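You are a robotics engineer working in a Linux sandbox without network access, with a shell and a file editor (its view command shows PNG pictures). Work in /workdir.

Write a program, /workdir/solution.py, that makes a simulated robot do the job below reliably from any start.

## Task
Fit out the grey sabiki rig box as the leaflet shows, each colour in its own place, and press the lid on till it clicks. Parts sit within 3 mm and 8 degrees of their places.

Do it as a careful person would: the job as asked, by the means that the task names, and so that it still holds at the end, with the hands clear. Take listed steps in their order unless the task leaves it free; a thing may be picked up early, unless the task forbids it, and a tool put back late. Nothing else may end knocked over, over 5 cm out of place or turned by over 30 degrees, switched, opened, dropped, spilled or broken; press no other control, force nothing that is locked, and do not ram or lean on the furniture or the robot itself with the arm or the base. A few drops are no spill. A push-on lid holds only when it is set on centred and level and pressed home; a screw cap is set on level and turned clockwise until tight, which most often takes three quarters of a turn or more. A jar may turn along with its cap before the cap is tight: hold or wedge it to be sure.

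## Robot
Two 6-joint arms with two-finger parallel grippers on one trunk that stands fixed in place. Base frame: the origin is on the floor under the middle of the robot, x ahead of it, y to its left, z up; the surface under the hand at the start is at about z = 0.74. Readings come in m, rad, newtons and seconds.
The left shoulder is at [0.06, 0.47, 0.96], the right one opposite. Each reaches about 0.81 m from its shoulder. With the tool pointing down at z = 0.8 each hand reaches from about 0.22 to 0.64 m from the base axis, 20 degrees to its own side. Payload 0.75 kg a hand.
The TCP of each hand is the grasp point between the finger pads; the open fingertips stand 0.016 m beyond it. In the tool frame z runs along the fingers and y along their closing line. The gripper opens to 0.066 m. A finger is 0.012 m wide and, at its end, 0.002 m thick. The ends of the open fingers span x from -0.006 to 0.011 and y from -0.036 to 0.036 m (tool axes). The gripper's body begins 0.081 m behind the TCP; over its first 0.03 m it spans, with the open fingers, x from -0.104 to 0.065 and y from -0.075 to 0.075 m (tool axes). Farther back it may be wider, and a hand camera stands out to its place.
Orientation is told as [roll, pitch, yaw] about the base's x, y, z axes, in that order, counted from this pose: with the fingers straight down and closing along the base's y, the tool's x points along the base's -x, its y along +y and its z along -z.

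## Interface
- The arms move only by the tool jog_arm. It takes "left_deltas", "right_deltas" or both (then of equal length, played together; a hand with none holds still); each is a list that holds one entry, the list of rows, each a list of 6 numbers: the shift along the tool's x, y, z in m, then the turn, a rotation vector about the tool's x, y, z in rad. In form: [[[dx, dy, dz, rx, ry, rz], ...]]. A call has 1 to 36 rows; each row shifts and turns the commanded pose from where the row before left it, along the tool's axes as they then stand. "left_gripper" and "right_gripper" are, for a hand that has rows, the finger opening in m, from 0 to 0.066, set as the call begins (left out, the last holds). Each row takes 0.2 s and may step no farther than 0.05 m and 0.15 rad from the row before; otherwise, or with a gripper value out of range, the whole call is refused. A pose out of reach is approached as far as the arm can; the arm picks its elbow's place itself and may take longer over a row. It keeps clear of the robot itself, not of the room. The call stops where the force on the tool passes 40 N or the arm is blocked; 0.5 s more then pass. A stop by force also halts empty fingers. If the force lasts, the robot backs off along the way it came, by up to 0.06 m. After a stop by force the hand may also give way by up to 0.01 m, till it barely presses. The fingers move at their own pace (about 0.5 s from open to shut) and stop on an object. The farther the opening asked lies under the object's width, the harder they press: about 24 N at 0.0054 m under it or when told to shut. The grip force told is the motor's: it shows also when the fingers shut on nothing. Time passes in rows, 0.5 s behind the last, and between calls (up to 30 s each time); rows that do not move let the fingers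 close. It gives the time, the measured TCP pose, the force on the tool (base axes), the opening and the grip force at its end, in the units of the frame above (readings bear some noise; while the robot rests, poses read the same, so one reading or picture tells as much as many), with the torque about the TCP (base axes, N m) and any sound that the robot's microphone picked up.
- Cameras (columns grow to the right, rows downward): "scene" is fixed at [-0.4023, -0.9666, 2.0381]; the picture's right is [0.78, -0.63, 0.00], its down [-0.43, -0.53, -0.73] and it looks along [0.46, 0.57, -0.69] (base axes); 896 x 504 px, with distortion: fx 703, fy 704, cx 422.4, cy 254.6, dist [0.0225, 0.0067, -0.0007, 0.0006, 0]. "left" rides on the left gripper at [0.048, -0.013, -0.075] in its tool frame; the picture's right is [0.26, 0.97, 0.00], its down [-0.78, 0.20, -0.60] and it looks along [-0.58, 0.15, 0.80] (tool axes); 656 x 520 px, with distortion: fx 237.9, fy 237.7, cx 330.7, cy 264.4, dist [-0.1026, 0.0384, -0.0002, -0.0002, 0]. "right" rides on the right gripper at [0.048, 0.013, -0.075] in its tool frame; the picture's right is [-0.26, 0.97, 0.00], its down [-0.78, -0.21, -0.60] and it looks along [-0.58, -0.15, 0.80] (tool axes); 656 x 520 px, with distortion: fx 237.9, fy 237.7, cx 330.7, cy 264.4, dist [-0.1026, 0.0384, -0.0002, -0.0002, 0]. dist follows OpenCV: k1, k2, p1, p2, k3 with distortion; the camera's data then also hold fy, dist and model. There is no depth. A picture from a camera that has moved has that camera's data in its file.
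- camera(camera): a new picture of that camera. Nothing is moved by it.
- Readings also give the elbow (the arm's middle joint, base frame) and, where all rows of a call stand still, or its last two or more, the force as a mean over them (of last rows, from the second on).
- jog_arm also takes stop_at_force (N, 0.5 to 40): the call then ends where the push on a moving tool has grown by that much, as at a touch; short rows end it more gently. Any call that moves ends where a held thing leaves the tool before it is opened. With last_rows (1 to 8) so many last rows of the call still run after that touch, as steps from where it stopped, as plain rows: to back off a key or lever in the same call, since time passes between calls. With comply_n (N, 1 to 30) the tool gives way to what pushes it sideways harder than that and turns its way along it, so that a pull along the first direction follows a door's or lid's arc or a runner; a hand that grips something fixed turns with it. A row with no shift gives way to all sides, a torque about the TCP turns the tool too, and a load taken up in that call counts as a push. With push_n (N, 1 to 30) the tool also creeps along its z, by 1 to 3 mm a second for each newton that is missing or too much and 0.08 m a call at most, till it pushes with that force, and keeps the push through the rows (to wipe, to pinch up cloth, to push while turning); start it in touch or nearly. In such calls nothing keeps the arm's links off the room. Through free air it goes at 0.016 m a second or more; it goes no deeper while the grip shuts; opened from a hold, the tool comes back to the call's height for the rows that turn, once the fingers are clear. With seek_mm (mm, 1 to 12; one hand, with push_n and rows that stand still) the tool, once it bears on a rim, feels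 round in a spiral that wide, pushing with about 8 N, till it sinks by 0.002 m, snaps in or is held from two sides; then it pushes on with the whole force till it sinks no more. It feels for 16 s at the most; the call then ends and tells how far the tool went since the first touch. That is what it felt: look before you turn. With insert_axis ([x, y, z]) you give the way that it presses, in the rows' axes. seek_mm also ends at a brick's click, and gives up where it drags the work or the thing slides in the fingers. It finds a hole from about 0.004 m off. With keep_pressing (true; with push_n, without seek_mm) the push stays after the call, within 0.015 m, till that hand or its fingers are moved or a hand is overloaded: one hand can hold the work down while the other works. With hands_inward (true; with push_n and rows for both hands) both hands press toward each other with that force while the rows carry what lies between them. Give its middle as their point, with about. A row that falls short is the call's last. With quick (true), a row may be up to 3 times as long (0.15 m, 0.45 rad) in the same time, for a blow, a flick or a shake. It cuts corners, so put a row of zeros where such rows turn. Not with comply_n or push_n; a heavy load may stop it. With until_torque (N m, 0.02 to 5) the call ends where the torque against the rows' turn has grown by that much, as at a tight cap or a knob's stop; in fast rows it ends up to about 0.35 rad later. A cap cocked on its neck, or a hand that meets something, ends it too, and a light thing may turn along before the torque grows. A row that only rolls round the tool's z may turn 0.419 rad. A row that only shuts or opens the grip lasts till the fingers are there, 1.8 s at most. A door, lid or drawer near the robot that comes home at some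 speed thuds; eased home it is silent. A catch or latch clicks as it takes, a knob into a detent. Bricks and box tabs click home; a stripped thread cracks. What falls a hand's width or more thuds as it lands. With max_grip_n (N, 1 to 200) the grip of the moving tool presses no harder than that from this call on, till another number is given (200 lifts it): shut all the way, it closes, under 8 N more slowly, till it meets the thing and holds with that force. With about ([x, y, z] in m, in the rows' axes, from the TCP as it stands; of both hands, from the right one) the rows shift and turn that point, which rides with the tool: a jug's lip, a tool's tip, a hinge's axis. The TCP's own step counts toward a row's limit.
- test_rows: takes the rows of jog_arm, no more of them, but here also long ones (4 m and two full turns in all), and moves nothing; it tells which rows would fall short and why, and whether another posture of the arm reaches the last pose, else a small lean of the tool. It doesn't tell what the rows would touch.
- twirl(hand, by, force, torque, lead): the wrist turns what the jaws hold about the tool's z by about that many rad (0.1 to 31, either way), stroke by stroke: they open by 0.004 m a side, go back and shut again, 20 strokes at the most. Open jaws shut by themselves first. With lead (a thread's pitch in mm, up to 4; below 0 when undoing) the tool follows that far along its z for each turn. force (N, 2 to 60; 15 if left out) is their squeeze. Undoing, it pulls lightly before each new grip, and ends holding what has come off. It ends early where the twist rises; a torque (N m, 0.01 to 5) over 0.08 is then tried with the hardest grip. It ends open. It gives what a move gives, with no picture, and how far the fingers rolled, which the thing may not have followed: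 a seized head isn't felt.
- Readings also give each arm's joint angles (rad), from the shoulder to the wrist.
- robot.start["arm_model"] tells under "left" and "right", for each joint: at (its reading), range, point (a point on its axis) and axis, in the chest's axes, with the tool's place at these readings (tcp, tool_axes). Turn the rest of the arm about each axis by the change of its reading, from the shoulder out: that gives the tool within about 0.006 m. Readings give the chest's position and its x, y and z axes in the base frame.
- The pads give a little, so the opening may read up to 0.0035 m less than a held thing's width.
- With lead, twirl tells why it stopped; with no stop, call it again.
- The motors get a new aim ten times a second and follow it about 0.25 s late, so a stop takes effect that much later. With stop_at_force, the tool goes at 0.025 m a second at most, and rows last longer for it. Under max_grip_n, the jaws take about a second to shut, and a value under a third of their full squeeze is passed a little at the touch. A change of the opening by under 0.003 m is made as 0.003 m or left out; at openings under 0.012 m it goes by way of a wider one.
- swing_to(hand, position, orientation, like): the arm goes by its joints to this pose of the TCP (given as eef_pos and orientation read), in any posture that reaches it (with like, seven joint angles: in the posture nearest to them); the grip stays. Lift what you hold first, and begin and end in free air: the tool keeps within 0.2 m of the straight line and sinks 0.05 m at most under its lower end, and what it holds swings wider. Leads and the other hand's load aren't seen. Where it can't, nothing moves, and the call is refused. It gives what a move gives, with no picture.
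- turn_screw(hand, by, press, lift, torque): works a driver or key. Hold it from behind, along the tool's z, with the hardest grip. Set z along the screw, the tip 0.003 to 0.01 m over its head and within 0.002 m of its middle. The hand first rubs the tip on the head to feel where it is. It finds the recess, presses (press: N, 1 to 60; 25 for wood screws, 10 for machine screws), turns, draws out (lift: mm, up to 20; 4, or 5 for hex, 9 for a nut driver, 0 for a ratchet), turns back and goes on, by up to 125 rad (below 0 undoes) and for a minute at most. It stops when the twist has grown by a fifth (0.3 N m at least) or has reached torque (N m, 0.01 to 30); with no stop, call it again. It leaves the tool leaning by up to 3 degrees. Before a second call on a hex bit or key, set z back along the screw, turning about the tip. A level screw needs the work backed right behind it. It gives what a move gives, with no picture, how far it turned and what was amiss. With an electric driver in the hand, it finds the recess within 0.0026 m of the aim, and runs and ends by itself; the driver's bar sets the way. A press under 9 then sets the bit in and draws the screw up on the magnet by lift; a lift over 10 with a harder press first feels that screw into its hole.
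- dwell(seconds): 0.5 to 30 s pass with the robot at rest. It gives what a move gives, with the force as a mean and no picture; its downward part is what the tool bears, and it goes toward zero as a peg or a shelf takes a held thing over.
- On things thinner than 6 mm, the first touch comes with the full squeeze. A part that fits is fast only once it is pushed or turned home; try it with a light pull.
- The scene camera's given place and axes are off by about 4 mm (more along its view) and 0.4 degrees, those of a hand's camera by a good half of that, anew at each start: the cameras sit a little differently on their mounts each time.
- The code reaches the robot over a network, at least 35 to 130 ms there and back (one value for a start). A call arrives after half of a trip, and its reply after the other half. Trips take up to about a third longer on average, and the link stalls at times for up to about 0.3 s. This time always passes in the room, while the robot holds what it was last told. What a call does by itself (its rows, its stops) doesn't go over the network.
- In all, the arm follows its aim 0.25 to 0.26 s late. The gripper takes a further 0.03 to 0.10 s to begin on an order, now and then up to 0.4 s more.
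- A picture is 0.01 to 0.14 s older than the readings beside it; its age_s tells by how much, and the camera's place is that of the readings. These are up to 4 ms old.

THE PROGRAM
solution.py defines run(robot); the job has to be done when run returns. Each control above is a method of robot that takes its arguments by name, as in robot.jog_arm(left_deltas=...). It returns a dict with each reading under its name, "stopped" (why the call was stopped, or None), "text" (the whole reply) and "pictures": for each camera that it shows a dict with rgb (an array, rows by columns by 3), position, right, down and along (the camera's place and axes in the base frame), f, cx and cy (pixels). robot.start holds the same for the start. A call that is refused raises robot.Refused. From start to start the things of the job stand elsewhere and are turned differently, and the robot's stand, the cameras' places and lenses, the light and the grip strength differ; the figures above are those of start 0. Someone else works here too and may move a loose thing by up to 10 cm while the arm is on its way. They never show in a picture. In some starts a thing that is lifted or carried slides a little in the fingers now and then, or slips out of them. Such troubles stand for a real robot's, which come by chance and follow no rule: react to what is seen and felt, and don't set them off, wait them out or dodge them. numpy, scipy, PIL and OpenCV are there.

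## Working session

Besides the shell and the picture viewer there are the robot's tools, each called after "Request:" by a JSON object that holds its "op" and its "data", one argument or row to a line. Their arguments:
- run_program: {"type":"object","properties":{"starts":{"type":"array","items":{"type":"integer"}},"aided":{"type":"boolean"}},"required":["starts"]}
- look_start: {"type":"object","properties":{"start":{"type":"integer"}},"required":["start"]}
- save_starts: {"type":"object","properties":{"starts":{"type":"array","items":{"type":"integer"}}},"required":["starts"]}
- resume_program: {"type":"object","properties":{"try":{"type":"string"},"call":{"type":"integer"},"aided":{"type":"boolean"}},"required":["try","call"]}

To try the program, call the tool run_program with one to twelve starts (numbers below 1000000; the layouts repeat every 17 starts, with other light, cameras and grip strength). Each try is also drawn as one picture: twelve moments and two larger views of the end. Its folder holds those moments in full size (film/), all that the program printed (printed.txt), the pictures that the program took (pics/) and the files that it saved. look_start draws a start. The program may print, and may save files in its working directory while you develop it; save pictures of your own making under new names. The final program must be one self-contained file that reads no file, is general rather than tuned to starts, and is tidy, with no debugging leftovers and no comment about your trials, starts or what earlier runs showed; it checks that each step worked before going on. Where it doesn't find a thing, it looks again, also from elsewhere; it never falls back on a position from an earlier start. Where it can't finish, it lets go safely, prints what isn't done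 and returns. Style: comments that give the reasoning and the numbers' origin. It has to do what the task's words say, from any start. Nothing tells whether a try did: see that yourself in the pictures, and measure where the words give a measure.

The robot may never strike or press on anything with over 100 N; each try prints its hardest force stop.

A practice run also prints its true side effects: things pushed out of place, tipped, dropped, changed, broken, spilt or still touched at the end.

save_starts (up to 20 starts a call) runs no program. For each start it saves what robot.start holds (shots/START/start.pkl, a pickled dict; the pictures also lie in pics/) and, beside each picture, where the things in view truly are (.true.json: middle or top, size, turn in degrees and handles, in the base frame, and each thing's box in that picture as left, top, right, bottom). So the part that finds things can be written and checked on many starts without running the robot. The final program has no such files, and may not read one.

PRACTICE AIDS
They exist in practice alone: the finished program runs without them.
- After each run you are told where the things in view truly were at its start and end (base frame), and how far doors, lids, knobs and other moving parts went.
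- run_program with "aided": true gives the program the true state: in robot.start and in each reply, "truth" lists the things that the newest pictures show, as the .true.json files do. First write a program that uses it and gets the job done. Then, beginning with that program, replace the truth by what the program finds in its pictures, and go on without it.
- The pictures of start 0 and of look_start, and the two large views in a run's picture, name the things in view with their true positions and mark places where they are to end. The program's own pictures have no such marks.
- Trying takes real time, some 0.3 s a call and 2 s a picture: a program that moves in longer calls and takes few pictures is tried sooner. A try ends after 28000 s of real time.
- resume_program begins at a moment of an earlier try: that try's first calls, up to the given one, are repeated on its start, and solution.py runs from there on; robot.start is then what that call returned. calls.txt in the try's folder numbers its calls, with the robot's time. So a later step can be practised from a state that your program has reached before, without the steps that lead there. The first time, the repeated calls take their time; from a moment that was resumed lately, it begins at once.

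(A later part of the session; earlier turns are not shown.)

View /workdir/tmp/a.png

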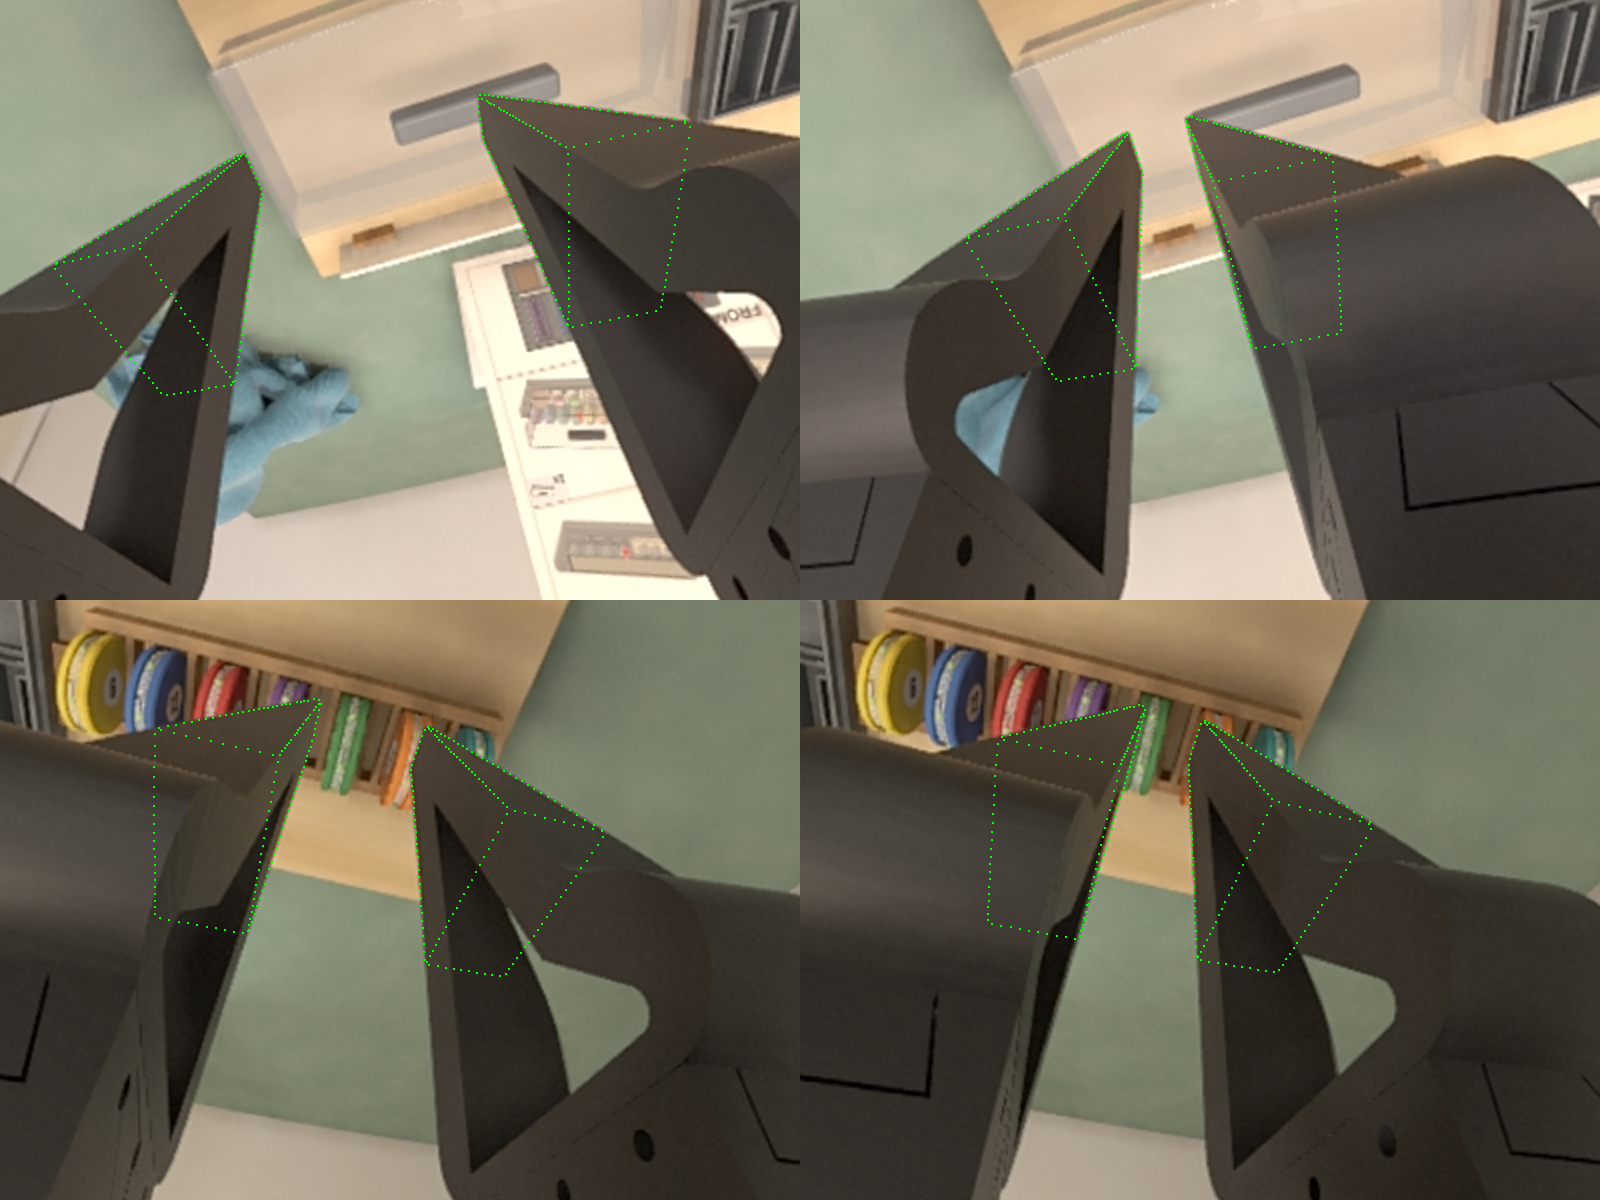

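```bash
cd /workdir; ls; ls src dev tmp runs; wc -l src/* dev/*.py; cat src/10_geom.py
```

```text
dev
pics
runs
shots
solution.py
src
start0
tmp
dev:
D.json
cam.py
fitD.py
fitF.py
kin.py
model0.py
ortho.py
ov.py
reg.py
util.py

runs:
002_start1
003_start5
004_start13
004_start16
004_start2
004_start5
005_start13
005_start16
006_start13
006_start16
007_start13
008_start13

src:
10_geom.py
20_vision.py

tmp:
a.png
a.py
b.png
ba.pkl
ba.py
c.png
explib.py
m_left0.png
m_left1.png
m_left2.png
m_right0.png
m_right1.png
m_right2.png
m_scene0.png
m_scene1.png
m_scene2.png
mont.py
o16.txt
reg_005_start13.pkl
reg_005_start16.pkl
s13
s16
survey.py
tab.py
v.py
z.py
  186 src/10_geom.py
  257 src/20_vision.py
   25 dev/cam.py
   52 dev/fitD.py
   53 dev/fitF.py
   32 dev/kin.py
   74 dev/model0.py
   18 dev/ortho.py
   11 dev/ov.py
   19 dev/reg.py
   17 dev/util.py
  744 total
import itertools

import cv2
import numpy as np
from scipy.spatial.transform import Rotation

# ------------------------------------------------------------------ poses
# Lengths are millimetres and poses are 4 x 4 matrices throughout.

X, Y, Z = np.eye(3)
DEG = np.pi / 180


def unit(v):
    v = np.asarray(v, float)
    return v / np.maximum(np.linalg.norm(v, axis=-1, keepdims=True), 1e-12)


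def rotation(vector):
    angle = np.linalg.norm(vector)
    if angle < 1e-12:
        return np.eye(3)
    x, y, z = np.asarray(vector) / angle
    k = np.array([[0, -z, y], [z, 0, -x], [-y, x, 0]])
    return np.eye(3) + np.sin(angle) * k + (1 - np.cos(angle)) * k @ k


def rotvec(matrix):
    return Rotation.from_matrix(matrix[:3, :3]).as_rotvec()


def pose(position=(0, 0, 0), axes=np.eye(3)):
    result = np.eye(4)
    result[:3, :3], result[:3, 3] = axes, position
    return result


def turn(vector):
    return pose(axes=rotation(vector))


def inverse(t):
    return pose(-t[:3, :3].T @ t[:3, 3], t[:3, :3].T)


def carry(t, points):
    return np.asarray(points, float) @ t[:3, :3].T + t[:3, 3]


def squared_up(axes):
    u, _, vt = np.linalg.svd(axes)
    return u @ vt


def nudged(t, step):
    """The pose shifted by step[:3] and turned about its own origin by step[3:], both in outer axes."""
    return pose(t[:3, 3] + step[:3], rotation(step[3:]) @ t[:3, :3])


def difference(a, b):
    """The step that nudges pose b onto pose a."""
    return np.r_[a[:3, 3] - b[:3, 3], rotvec(a[:3, :3] @ b[:3, :3].T)]


def raised(t, height):
    return pose(t[:3, 3] + height * Z, t[:3, :3])


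def spread(shift, angle, axes=np.eye(3)):
    """Covariance of a step from standard deviations (mm, degrees) along the given axes."""
    sd = np.r_[np.broadcast_to(shift, 3), np.broadcast_to(angle, 3) * DEG]
    both = np.kron(np.eye(2), axes[:3, :3])
    return both @ np.diag(sd ** 2) @ both.T


# ------------------------------------------------------------------ shapes

class Solid:
    """A convex solid lofted through rings of corners, with points strewn along its edges."""

    SPACING = 1.5

    def __init__(self, rings, colour, smooth=False, drawn=True):
        v = np.array(rings, float)
        k, n = v.shape[:2]
        w = np.roll(v, -1, 1)
        sides = np.cross(w[1:] - v[:-1], v[1:] - w[:-1]).reshape(-1, 3)
        caps = np.cross(v[[0, -1]], w[[0, -1]]).sum(1)
        normals = unit(np.vstack([sides, caps]))
        on_face = np.vstack([((v[1:] + w[1:] + v[:-1] + w[:-1]) / 4).reshape(-1, 3), v[[0, -1]].mean(1)])
        self.corners = v.reshape(-1, 3)
        self.centre = self.corners.mean(0)
        self.radius = np.linalg.norm(self.corners - self.centre, axis=1).max()
        self.normals = normals * np.sign(((on_face - self.centre) * normals).sum(1))[:, None]
        self.offsets = (self.normals * on_face).sum(1)
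        self.colour, self.drawn = np.array(colour, float), drawn

        side = np.arange((k - 1) * n).reshape(k - 1, n)
        layers = np.vstack([np.full(n, side.size), side, np.full(n, side.size + 1)])
        start = np.vstack([v.reshape(-1, 3), v[:-1].reshape(-1, 3)])
        run = np.vstack([w.reshape(-1, 3), v[1:].reshape(-1, 3)]) - start
        faces = np.array([np.r_[layers[:-1].ravel(), side.ravel()],
                          np.r_[layers[1:].ravel(), np.roll(side, 1, 1).ravel()]])
        # The facets of a round solid meet in edges that show only as its outline.
        sharp = np.r_[np.ones(k * n, bool), np.full(side.size, not smooth)]
        length = np.linalg.norm(run, axis=1)
        # Rounded to whole millimetres first, so that equal edges get equal counts.
        count = np.where(length < 0.3, 0, np.ceil(np.round(length + 0.26) / self.SPACING).clip(1)).astype(int)
        count = getattr(Solid, 'freeze', lambda c: c)(count)
        edge = np.repeat(np.arange(len(run)), count)
        share = (np.arange(len(edge)) - np.repeat(np.cumsum(count) - count, count) + 0.5) / count[edge]
        self.edge_points = start[edge] + share[:, None] * run[edge]
        self.edge_runs = run[edge] / count[edge, None]
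        self.edge_normals = self.normals[faces[:, edge]]
        self.edge_sharp = sharp[edge]


def block(xs, ys, zs, colour, **options):
    ring = [(xs[0], ys[0]), (xs[1], ys[0]), (xs[1], ys[1]), (xs[0], ys[1])]
    return Solid([[(x, y, z) for x, y in ring] for z in zs], colour, **options)


def lathe(profile, colour, at=(0, 0), facets=32):
    """A solid of revolution about z; the profile is a list of (radius, z)."""
    angles = np.arange(facets) * 2 * np.pi / facets
    grow = 2 / (1 + np.cos(np.pi / facets))      # the facets straddle the true circle
    return Solid([np.c_[at[0] + r * grow * np.cos(angles), at[1] + r * grow * np.sin(angles), np.full(facets, z)]
                  for r, z in profile], colour, smooth=True)


def spot(radius, at, z, colour):
    """A round mark on a level face: a screw head, or the mouth of a hole."""
    return lathe([(radius, z - 1), (radius, z + 0.05)], colour, at, facets=24)


class Shape:
    """A rigid group of solids."""

    def __init__(self, solids):
        self.solids = solids
        drawn = [s for s in solids if s.drawn]
        self.points = np.vstack([s.edge_points for s in drawn])
        self.runs = np.vstack([s.edge_runs for s in drawn])
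        self.normals = np.concatenate([s.edge_normals for s in drawn], 1)
        self.sharp = np.concatenate([s.edge_sharp for s in drawn])
        self.lots = np.arange(len(self.points)) * 0.618034 % 1     # evenly spread, for thinning out
        self.centres = np.array([s.centre for s in solids])
        self.radii = np.array([s.radius for s in solids])
        self.corners = np.vstack([s.corners for s in solids])
        self.radius = np.linalg.norm(self.corners, axis=1).max()


class Body:
    """A shape at a pose."""

    def __init__(self, shape, where=np.eye(4)):
        self.shape, self.pose = shape, where


def cast(bodies, eye, rays):
    """Distance, shaded colour and body index of what each unit ray from the eye meets first."""
    depth = np.full(len(rays), np.inf)
    colour = np.tile(np.array(BACKGROUND, float), (len(rays), 1))
    owner = np.full(len(rays), -1)
    for index, body in enumerate(bodies):
        shape, origin, local = body.shape, carry(inverse(body.pose), eye), rays @ body.pose[:3, :3]
        toward = shape.centres - origin
        ahead = toward @ local.T
        near = (ahead ** 2 >= ((toward ** 2).sum(1) - shape.radii ** 2)[:, None]) & (ahead > -shape.radii[:, None])
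        for solid, candidates in zip(shape.solids, near):
            rows = np.flatnonzero(candidates)
            if not len(rows):
                continue
            slope = solid.normals @ local[rows].T
            reach = (solid.offsets - solid.normals @ origin)[:, None] / np.where(slope == 0, 1e-12, slope)
            entries = np.where(slope < 0, reach, -np.inf)
            entry = entries.max(0)
            hit = (entry > 0) & (entry < np.where(slope < 0, np.inf, reach).min(0)) & (entry < depth[rows])
            rows = rows[hit]
            up = solid.normals[entries[:, hit].argmax(0)] @ body.pose[2, :3]
            depth[rows], owner[rows] = entry[hit], index
            # The light comes from above: upright faces show about 0.65 of a level face's brightness.
            colour[rows] = solid.colour * (0.65 + 0.35 * up.clip(-0.4, 1))[:, None]
    return depth, colour, owner
```

```bash
cd /workdir; cat src/20_vision.py; cat dev/util.py; cat dev/kin.py
```

```text
# ------------------------------------------------------------------ pictures

class View:
    """A picture with its lens and the pose of its camera (columns: right, down, along)."""

    def __init__(self, picture):
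        self.rgb = np.asarray(picture["rgb"])[:, :, :3].astype(np.float32)
        self.size = np.array(self.rgb.shape[1::-1])
        self.focal = np.array([picture["f"], picture.get("fy", picture["f"])])
        self.middle = np.array([picture["cx"], picture["cy"]])
        self.lens = np.array(picture.get("dist", np.zeros(5)), float)
        axes = np.array([picture["right"], picture["down"], picture["along"]], float).T
        self.told = pose(1000 * np.array(picture["position"]), squared_up(axes))
        self.pose = self.told
        self._slopes = {}

    @property
    def eye(self):
        return self.pose[:3, 3]

    def _distort(self, flat):
        k1, k2, p1, p2, k3 = self.lens
        x, y = flat[..., 0], flat[..., 1]
        r = x * x + y * y
        gain = 1 + r * (k1 + r * (k2 + r * k3))
        return np.stack([x * gain + 2 * p1 * x * y + p2 * (r + 2 * x * x),
                         y * gain + p1 * (r + 2 * y * y) + 2 * p2 * x * y], -1)

    def pixels(self, points):
        local = (points - self.eye) @ self.pose[:3, :3]
        return self._distort(local[..., :2] / np.maximum(local[..., 2:], 1.0)) * self.focal + self.middle

    def rays(self, pixels):
        seen = (np.asarray(pixels, float) - self.middle) / self.focal
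        flat = seen.copy()
        for _ in range(12):
            flat += 0.8 * (seen - self._distort(flat))
        return unit(np.concatenate([flat, np.ones_like(flat[..., :1])], -1) @ self.pose[:3, :3].T)

    def at_height(self, pixels, z):
        rays = self.rays(pixels)
        return self.eye + rays * (z - self.eye[2]) / np.minimum(rays[..., 2:], -1e-6)

    def shows(self, pixels, margin=3):
        return ((pixels > margin) & (pixels < self.size - 1 - margin)).all(-1)

    def colours(self, pixels):
        return lookup(self.rgb, pixels)

    def slopes(self, blur):
        """Gradients in x and y of the blurred picture, and that picture (9 channels)."""
        if blur not in self._slopes:
            soft = cv2.GaussianBlur(self.rgb, (0, 0), blur)
            self._slopes[blur] = [cv2.Sobel(soft, -1, 1, 0, scale=0.125), cv2.Sobel(soft, -1, 0, 1, scale=0.125), soft]
        return self._slopes[blur]


def lookup(image, pixels):
    """Bilinear samples of an image at pixel positions of any shape."""
    pixels = np.asarray(pixels, np.float32)
    flat = pixels.reshape(-1, 2)
    padded = np.zeros((len(flat) // 512 * 512 + 512, 2), np.float32)
    padded[:len(flat)] = flat
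    found = cv2.remap(image, padded.reshape(-1, 512, 2), None, cv2.INTER_LINEAR, borderMode=cv2.BORDER_REPLICATE)
    return found.reshape(len(padded), -1)[:len(flat)].reshape(pixels.shape[:-1] + image.shape[2:])


DARK = 12.0     # grey levels added before ratios are taken, so that grain in the shadows is no edge


class Edges:
    """The visible edge points of some bodies, each with the change of colour expected across it.

    Colour changes are ratios, so they hold under any brightness and colour cast.
    """

    def __init__(self, view, bodies, others, most=1200, side=1.2, shun=()):
        points, runs, lots, source = [], [], [], []
        for index, body in enumerate(bodies):
            shape = body.shape
            facing = ((carry(inverse(body.pose), view.eye) - shape.points) * shape.normals).sum(-1) > 0
            rows = np.flatnonzero((facing[0] != facing[1]) | (facing[0] & shape.sharp))
            points.append(carry(body.pose, shape.points[rows]))
            runs.append(shape.runs[rows] @ body.pose[:3, :3].T)
            lots.append(shape.lots[rows])
            source.append(np.c_[np.full(len(rows), index), rows])
        points, runs, lots, source = map(np.concatenate, (points, runs, lots, source))
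        pixels = view.pixels(points)
        along = view.pixels(points + runs) - pixels
        length = np.linalg.norm(along, axis=1)
        inside = view.shows(pixels) & ((points - view.eye) @ view.pose[:3, 2] > 10)
        # About one point in 2 px is all that holds news; about half of those picked turn out hidden.
        pitch = max(2.0, np.minimum(length[inside], 8).sum() / (2 * most))
        rows = np.flatnonzero(inside & (lots < length / pitch))
        everything = list(bodies) + list(others) + list(shun)
        distance = np.linalg.norm(points[rows] - view.eye, axis=1)
        rows = rows[cast(everything, view.eye, unit(points[rows] - view.eye))[0] > distance - 0.4]
        across = unit(along[rows])[:, ::-1] * [1, -1]
        _, colour, _ = cast(everything, view.eye, view.rays(
            np.concatenate([pixels[rows] + side * across, pixels[rows] - side * across])))
        change = np.subtract(*np.split(np.log(colour + DARK), 2))
        size = np.linalg.norm(change, axis=1)
        keep = size > 0.12
        if shun:
            # Beside a finger the finger's own outline would be taken for the edge.
            probes = np.concatenate([pixels[rows] + (side + 3) * across, pixels[rows] - (side + 3) * across])
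            keep &= (cast(shun, view.eye, view.rays(probes))[2] < 0).reshape(2, -1).all(0)
        rows = rows[keep]
        self.points, self.runs, self.source = points[rows], runs[rows], source[rows]
        self.change, self.size = unit(change[keep]), size[keep]

    def __len__(self):
        return len(self.points)

    def in_picture(self, view, motion, pivot):
        """Pixels, their derivatives by a step about the pivot, and the directions across the edges."""
        points = carry(motion, self.points)
        pixels = view.pixels(points)
        by_shift = np.stack([view.pixels(points + 0.1 * axis) - pixels for axis in (X, Y, Z)], -1) / 0.1
        by_turn = np.cross((points - pivot)[:, None], by_shift)
        across = unit(np.einsum("nij,nj->ni", by_shift, self.runs @ motion[:3, :3].T))[:, ::-1] * [1, -1]
        return pixels, np.concatenate([by_shift, by_turn], -1), across

    def response(self, view, pixels, across, blur):
        """How much the picture at pixels (points x trials x 2) looks like each edge, from 0 to 1, and the raw slope."""
        gx, gy, soft = (lookup(image, pixels) for image in view.slopes(blur))
        nx, ny = across.T.astype(np.float32)[:, :, None, None]
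        slope = gx * nx + gy * ny
        change = self.change[:, :, None].astype(np.float32)
        scale = 2.5 * np.hypot(blur, 0.8) / (soft + DARK)       # from the slope at a blurred step to its height
        height = slope * scale
        wanted = (height @ change)[..., 0]
        total = (height ** 2 + ((gy * nx - gx * ny) * scale) ** 2).sum(-1)
        # An edge of another direction or another colour change counts for little.
        strength = np.maximum(wanted, 0) ** 3 / (total + 1e-4)
        half = np.minimum(0.25 * self.size, 0.25)[:, None]
        return strength ** 2 / (strength ** 2 + half ** 2) * view.shows(pixels, 1), (slope @ change)[..., 0]

    def candidates(self, view, pixels, across, reach, blur):
        """Offsets (px) and strengths of the three best edges within reach across each point."""
        pitch = max(1.0, blur / 1.5)
        offsets = np.arange(-np.ceil(reach / pitch) - 1, np.ceil(reach / pitch) + 2) * pitch
        strength, slope = self.response(view, pixels[:, None] + offsets[:, None] * across[:, None], across, blur)
        before, here, after = slope[:, :-2], slope[:, 1:-1], slope[:, 2:]
        strength = strength[:, 1:-1] * ((here > before) & (here >= after))
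        place = offsets[1:-1] + 0.5 * pitch * (before - after) / np.minimum(before + after - 2 * here, -1e-6)
        best = np.argsort(-strength, axis=1)[:, :3]
        return np.take_along_axis(place, best, 1).clip(-99, 99), np.take_along_axis(strength, best, 1)


class Match:
    """Outcome of a fit: the pose, its covariance, and the share of the expected edges that was seen."""

    def __init__(self, where, cov, score, count):
        self.pose, self.cov, self.score, self.count = where, cov, score, count


def rough_steps(view, edges, pivot, cov, blurs, keep):
    """The best few steps from a random search within the covariance, narrowed down blur by blur."""
    random = np.random.default_rng(0)
    values, vectors = np.linalg.eigh(cov)
    root = vectors * np.sqrt(values.clip(0))
    pixels, slopes, across = edges.in_picture(view, np.eye(4), pivot)
    moves = (slopes @ root).astype(np.float32)
    sway = np.sqrt((moves ** 2).sum(1).mean(0)) + 1e-6          # px moved per standard deviation
    trials = random.normal(size=(900, 6))
    trials[0] = 0
    for blur in blurs:
        places = pixels[:, None].astype(np.float32) + (moves @ trials.T.astype(np.float32)).transpose(0, 2, 1)
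        score = edges.response(view, places, across, blur)[0].mean(0) - 0.004 * (trials ** 2).sum(1)
        ranked = trials[np.argsort(-score)]
        best = []
        for trial in ranked[:200]:
            if len(best) < 6 and all(np.linalg.norm((trial - b) * sway) > 1.5 * blur for b in best):
                best.append(trial)
        jitter = random.normal(size=(len(best), 60, 6)) * np.minimum(0.6 * blur / sway, 0.6)
        jitter[:, 0] = 0
        trials = (np.array(best)[:, None] + jitter).reshape(-1, 6)
    return [root @ b for b in best[:keep]]


def refine(view, edges, frame, step, cov, reaches, prior=None):
    """Fit the pose of a frame that carries the edges, starting a step away from it."""
    information = np.linalg.inv(cov)
    prior = frame if prior is None else prior
    now = nudged(frame, step)
    normal, score = information, 0.0
    if len(edges) < 8:
        return Match(now, cov, score, len(edges))
    for reach in reaches:
        pixels, slopes, across = edges.in_picture(view, now @ inverse(frame), now[:3, 3])
        jacobian = np.einsum("ni,nij->nj", across, slopes)
        place, strength = edges.candidates(view, pixels, across, reach, 0.8 if reach < 7 else 1.5)
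        off, step = difference(now, prior), np.zeros(6)
        for width in np.geomspace(reach / 2, max(reach / 5, 0.7), 6):
            miss = place - (jacobian @ step)[:, None]
            weight = strength * np.exp(-0.5 * (miss / width) ** 2)
            weight /= weight.sum(1, keepdims=True) + 0.25
            # Neighbouring points share their errors: together they count as 1 px each, not a fraction.
            scale = 1 / max(width, 1.0) ** 2
            normal = information + scale * jacobian.T @ (weight.sum(1)[:, None] * jacobian)
            step = np.linalg.solve(normal, scale * jacobian.T @ (weight * place).sum(1) - information @ off)
        score = (strength * np.exp(-0.5 * (place - (jacobian @ step)[:, None]) ** 2)).max(1).mean()
        now = nudged(now, step)
    return Match(now, np.linalg.inv(normal), score, len(edges))


def sway_px(view, edges, pivot, cov):
    """How far the edges may lie off in the picture (root mean square, px)."""
    slopes = edges.in_picture(view, np.eye(4), pivot)[1]
    return np.sqrt(np.einsum("nij,jk,nik->n", slopes, cov, slopes).mean())


def align(view, bodies, others, frame, cov, shun=(), most=1000):
    """Match of the frame that carries the bodies; the bodies themselves are left where they are."""
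    edges = Edges(view, bodies, others, most // 2, shun=shun)
    if len(edges) < 8:
        return Match(frame, cov, 0.0, 0)
    sway = sway_px(view, edges, frame[:3, 3], cov)
    steps = [np.zeros(6)]
    if sway > 3:
        blurs = [blur for blur in (8.0, 5.0, 3.0, 1.5) if blur < sway / 2.5] or [1.5]
        coarse = Edges(view, bodies, others, 200, side=max(blurs[0] / 1.5, 1.2), shun=shun)
        if len(coarse) >= 8:
            steps += rough_steps(view, coarse, frame[:3, 3], cov, blurs + [1.5], 3)
    reaches = (8, 4) if sway > 3 else (5,)
    best = max((refine(view, edges, frame, step, cov, reaches) for step in steps), key=lambda m: m.score)
    return best


def fit_body(view, body, others, cov, shun=()):
    """Match of one body near its pose."""
    rough = align(view, [body], others, body.pose, cov, shun)
    edges = Edges(view, [Body(body.shape, rough.pose)], others, shun=shun)
    return refine(view, edges, rough.pose, np.zeros(6), cov, (4, 2.5), prior=body.pose)


def fit_camera(view, bodies, others, frame, cov, shun=()):
    """Correct the view's pose by bodies that are known to stand still.

    The camera rides on the frame, as do the shunned bodies (the fingers and what they hold);
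    all are moved. Returns the match of the frame.
    """
    def ride(world_motion):
        back = inverse(world_motion)
        view.pose = back @ view.pose
        for body in shun:
            body.pose = back @ body.pose
        return back

    now = ride(align(view, bodies, others, frame, cov, shun).pose @ inverse(frame)) @ frame
    edges = Edges(view, bodies, others, 1500, shun=shun)
    match = refine(view, edges, now, np.zeros(6), cov, (4, 2.5), prior=now @ inverse(frame) @ now)
    match.pose = ride(match.pose @ inverse(now)) @ now
    return match


import sys,pickle,json,glob,os,time
for f in ['src/10_geom.py','src/20_vision.py']: exec(open(f).read())
np.set_printoptions(suppress=True,linewidth=200,precision=2)
R0=np.diag([-1.,1,-1])
def mount(h):
    s=1 if h=='left' else -1
    return pose((47.6,-s*12.6,-74.8),squared_up(np.array([[s*.256,.9667,0],[-.7758,s*.2053,-.5966],[-.5768,s*.1527,.8026]]).T))
def draw(view,edges,sc=2,g=0.7,im=None,col=(0,255,0)):
    if im is None: im=(cv2.resize(view.rgb[:,:,::-1]/255,None,fx=sc,fy=sc,interpolation=cv2.INTER_CUBIC).clip(0,1)**g*255).astype(np.uint8)
    for u in view.pixels(edges.points): 
        x,y=np.round((u+.5)*sc-.5).astype(int);im[max(y,0):y+2,max(x,0):x+2]=col
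    return im
def truth(st):
    seen={}
    for c in ['scene','right','left']:
        for t in json.load(open(f'shots/{st}/pics/000_{c}.true.json'))['things']: seen[(t['name'],tuple(t['centre']))]=t
    return list(seen.values())
import numpy as np
from scipy.spatial.transform import Rotation as Rot
R0=np.diag([-1.,1,-1])
def rpy(o): return Rot.from_euler('xyz',o).as_matrix()@R0
def rot(v):
    v=np.asarray(v,float);a=np.linalg.norm(v)
    if a<1e-12: return np.eye(3)
    x,y,z=v/a;K=np.array([[0,-z,y],[z,0,-x],[-y,x,0]])
    return np.eye(3)+np.sin(a)*K+(1-np.cos(a))*K@K
def logr(R): return Rot.from_matrix(R).as_rotvec()
IDX=[0,1,3,4,5,6]
class Kin:
    def __init__(s,start,h):
        m=start['arm_model'][h];C=np.array(start['chest axes']).T;c=np.array(start['chest position'])
        s.q0=np.array(m['at'])[IDX];s.pt=np.array(m['point'])[IDX]@C.T+c;ax=np.array(m['axis'])[IDX]@C.T;s.ax=ax/np.linalg.norm(ax,axis=1)[:,None]
        s.tcp=C@m['tcp']+c;u,_,vt=np.linalg.svd(C@np.array(m['tool_axes']).T);s.R=u@vt;s.rng=np.array(m['range'])[IDX]
    def fk(s,q,jac=False):
        R=np.eye(3);t=np.zeros(3);A=[];P=[]
        for i in range(6):
            A.append(R@s.ax[i]);P.append(R@s.pt[i]+t)
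            Q=rot(s.ax[i]*(q[i]-s.q0[i]));t=t+R@(s.pt[i]-Q@s.pt[i]);R=R@Q
        p=R@s.tcp+t
        if not jac: return p,R@s.R
        A=np.array(A);P=np.array(P)
        return p,R@s.R,np.vstack([np.cross(A,p-P).T,A.T]),A,P
    def ik(s,p,R,q):
        q=np.array(q,float)
        for _ in range(100):
            a,B,J,_,_=s.fk(q,True);e=np.r_[p-a,logr(R@B.T)]
            if np.abs(e).max()<1e-6: break
            d=np.linalg.solve(J.T@J+1e-6*np.eye(6),J.T@e);q+=d*min(1,0.2/np.abs(d).max());q[2]=max(q[2],0.2)
        return q
```

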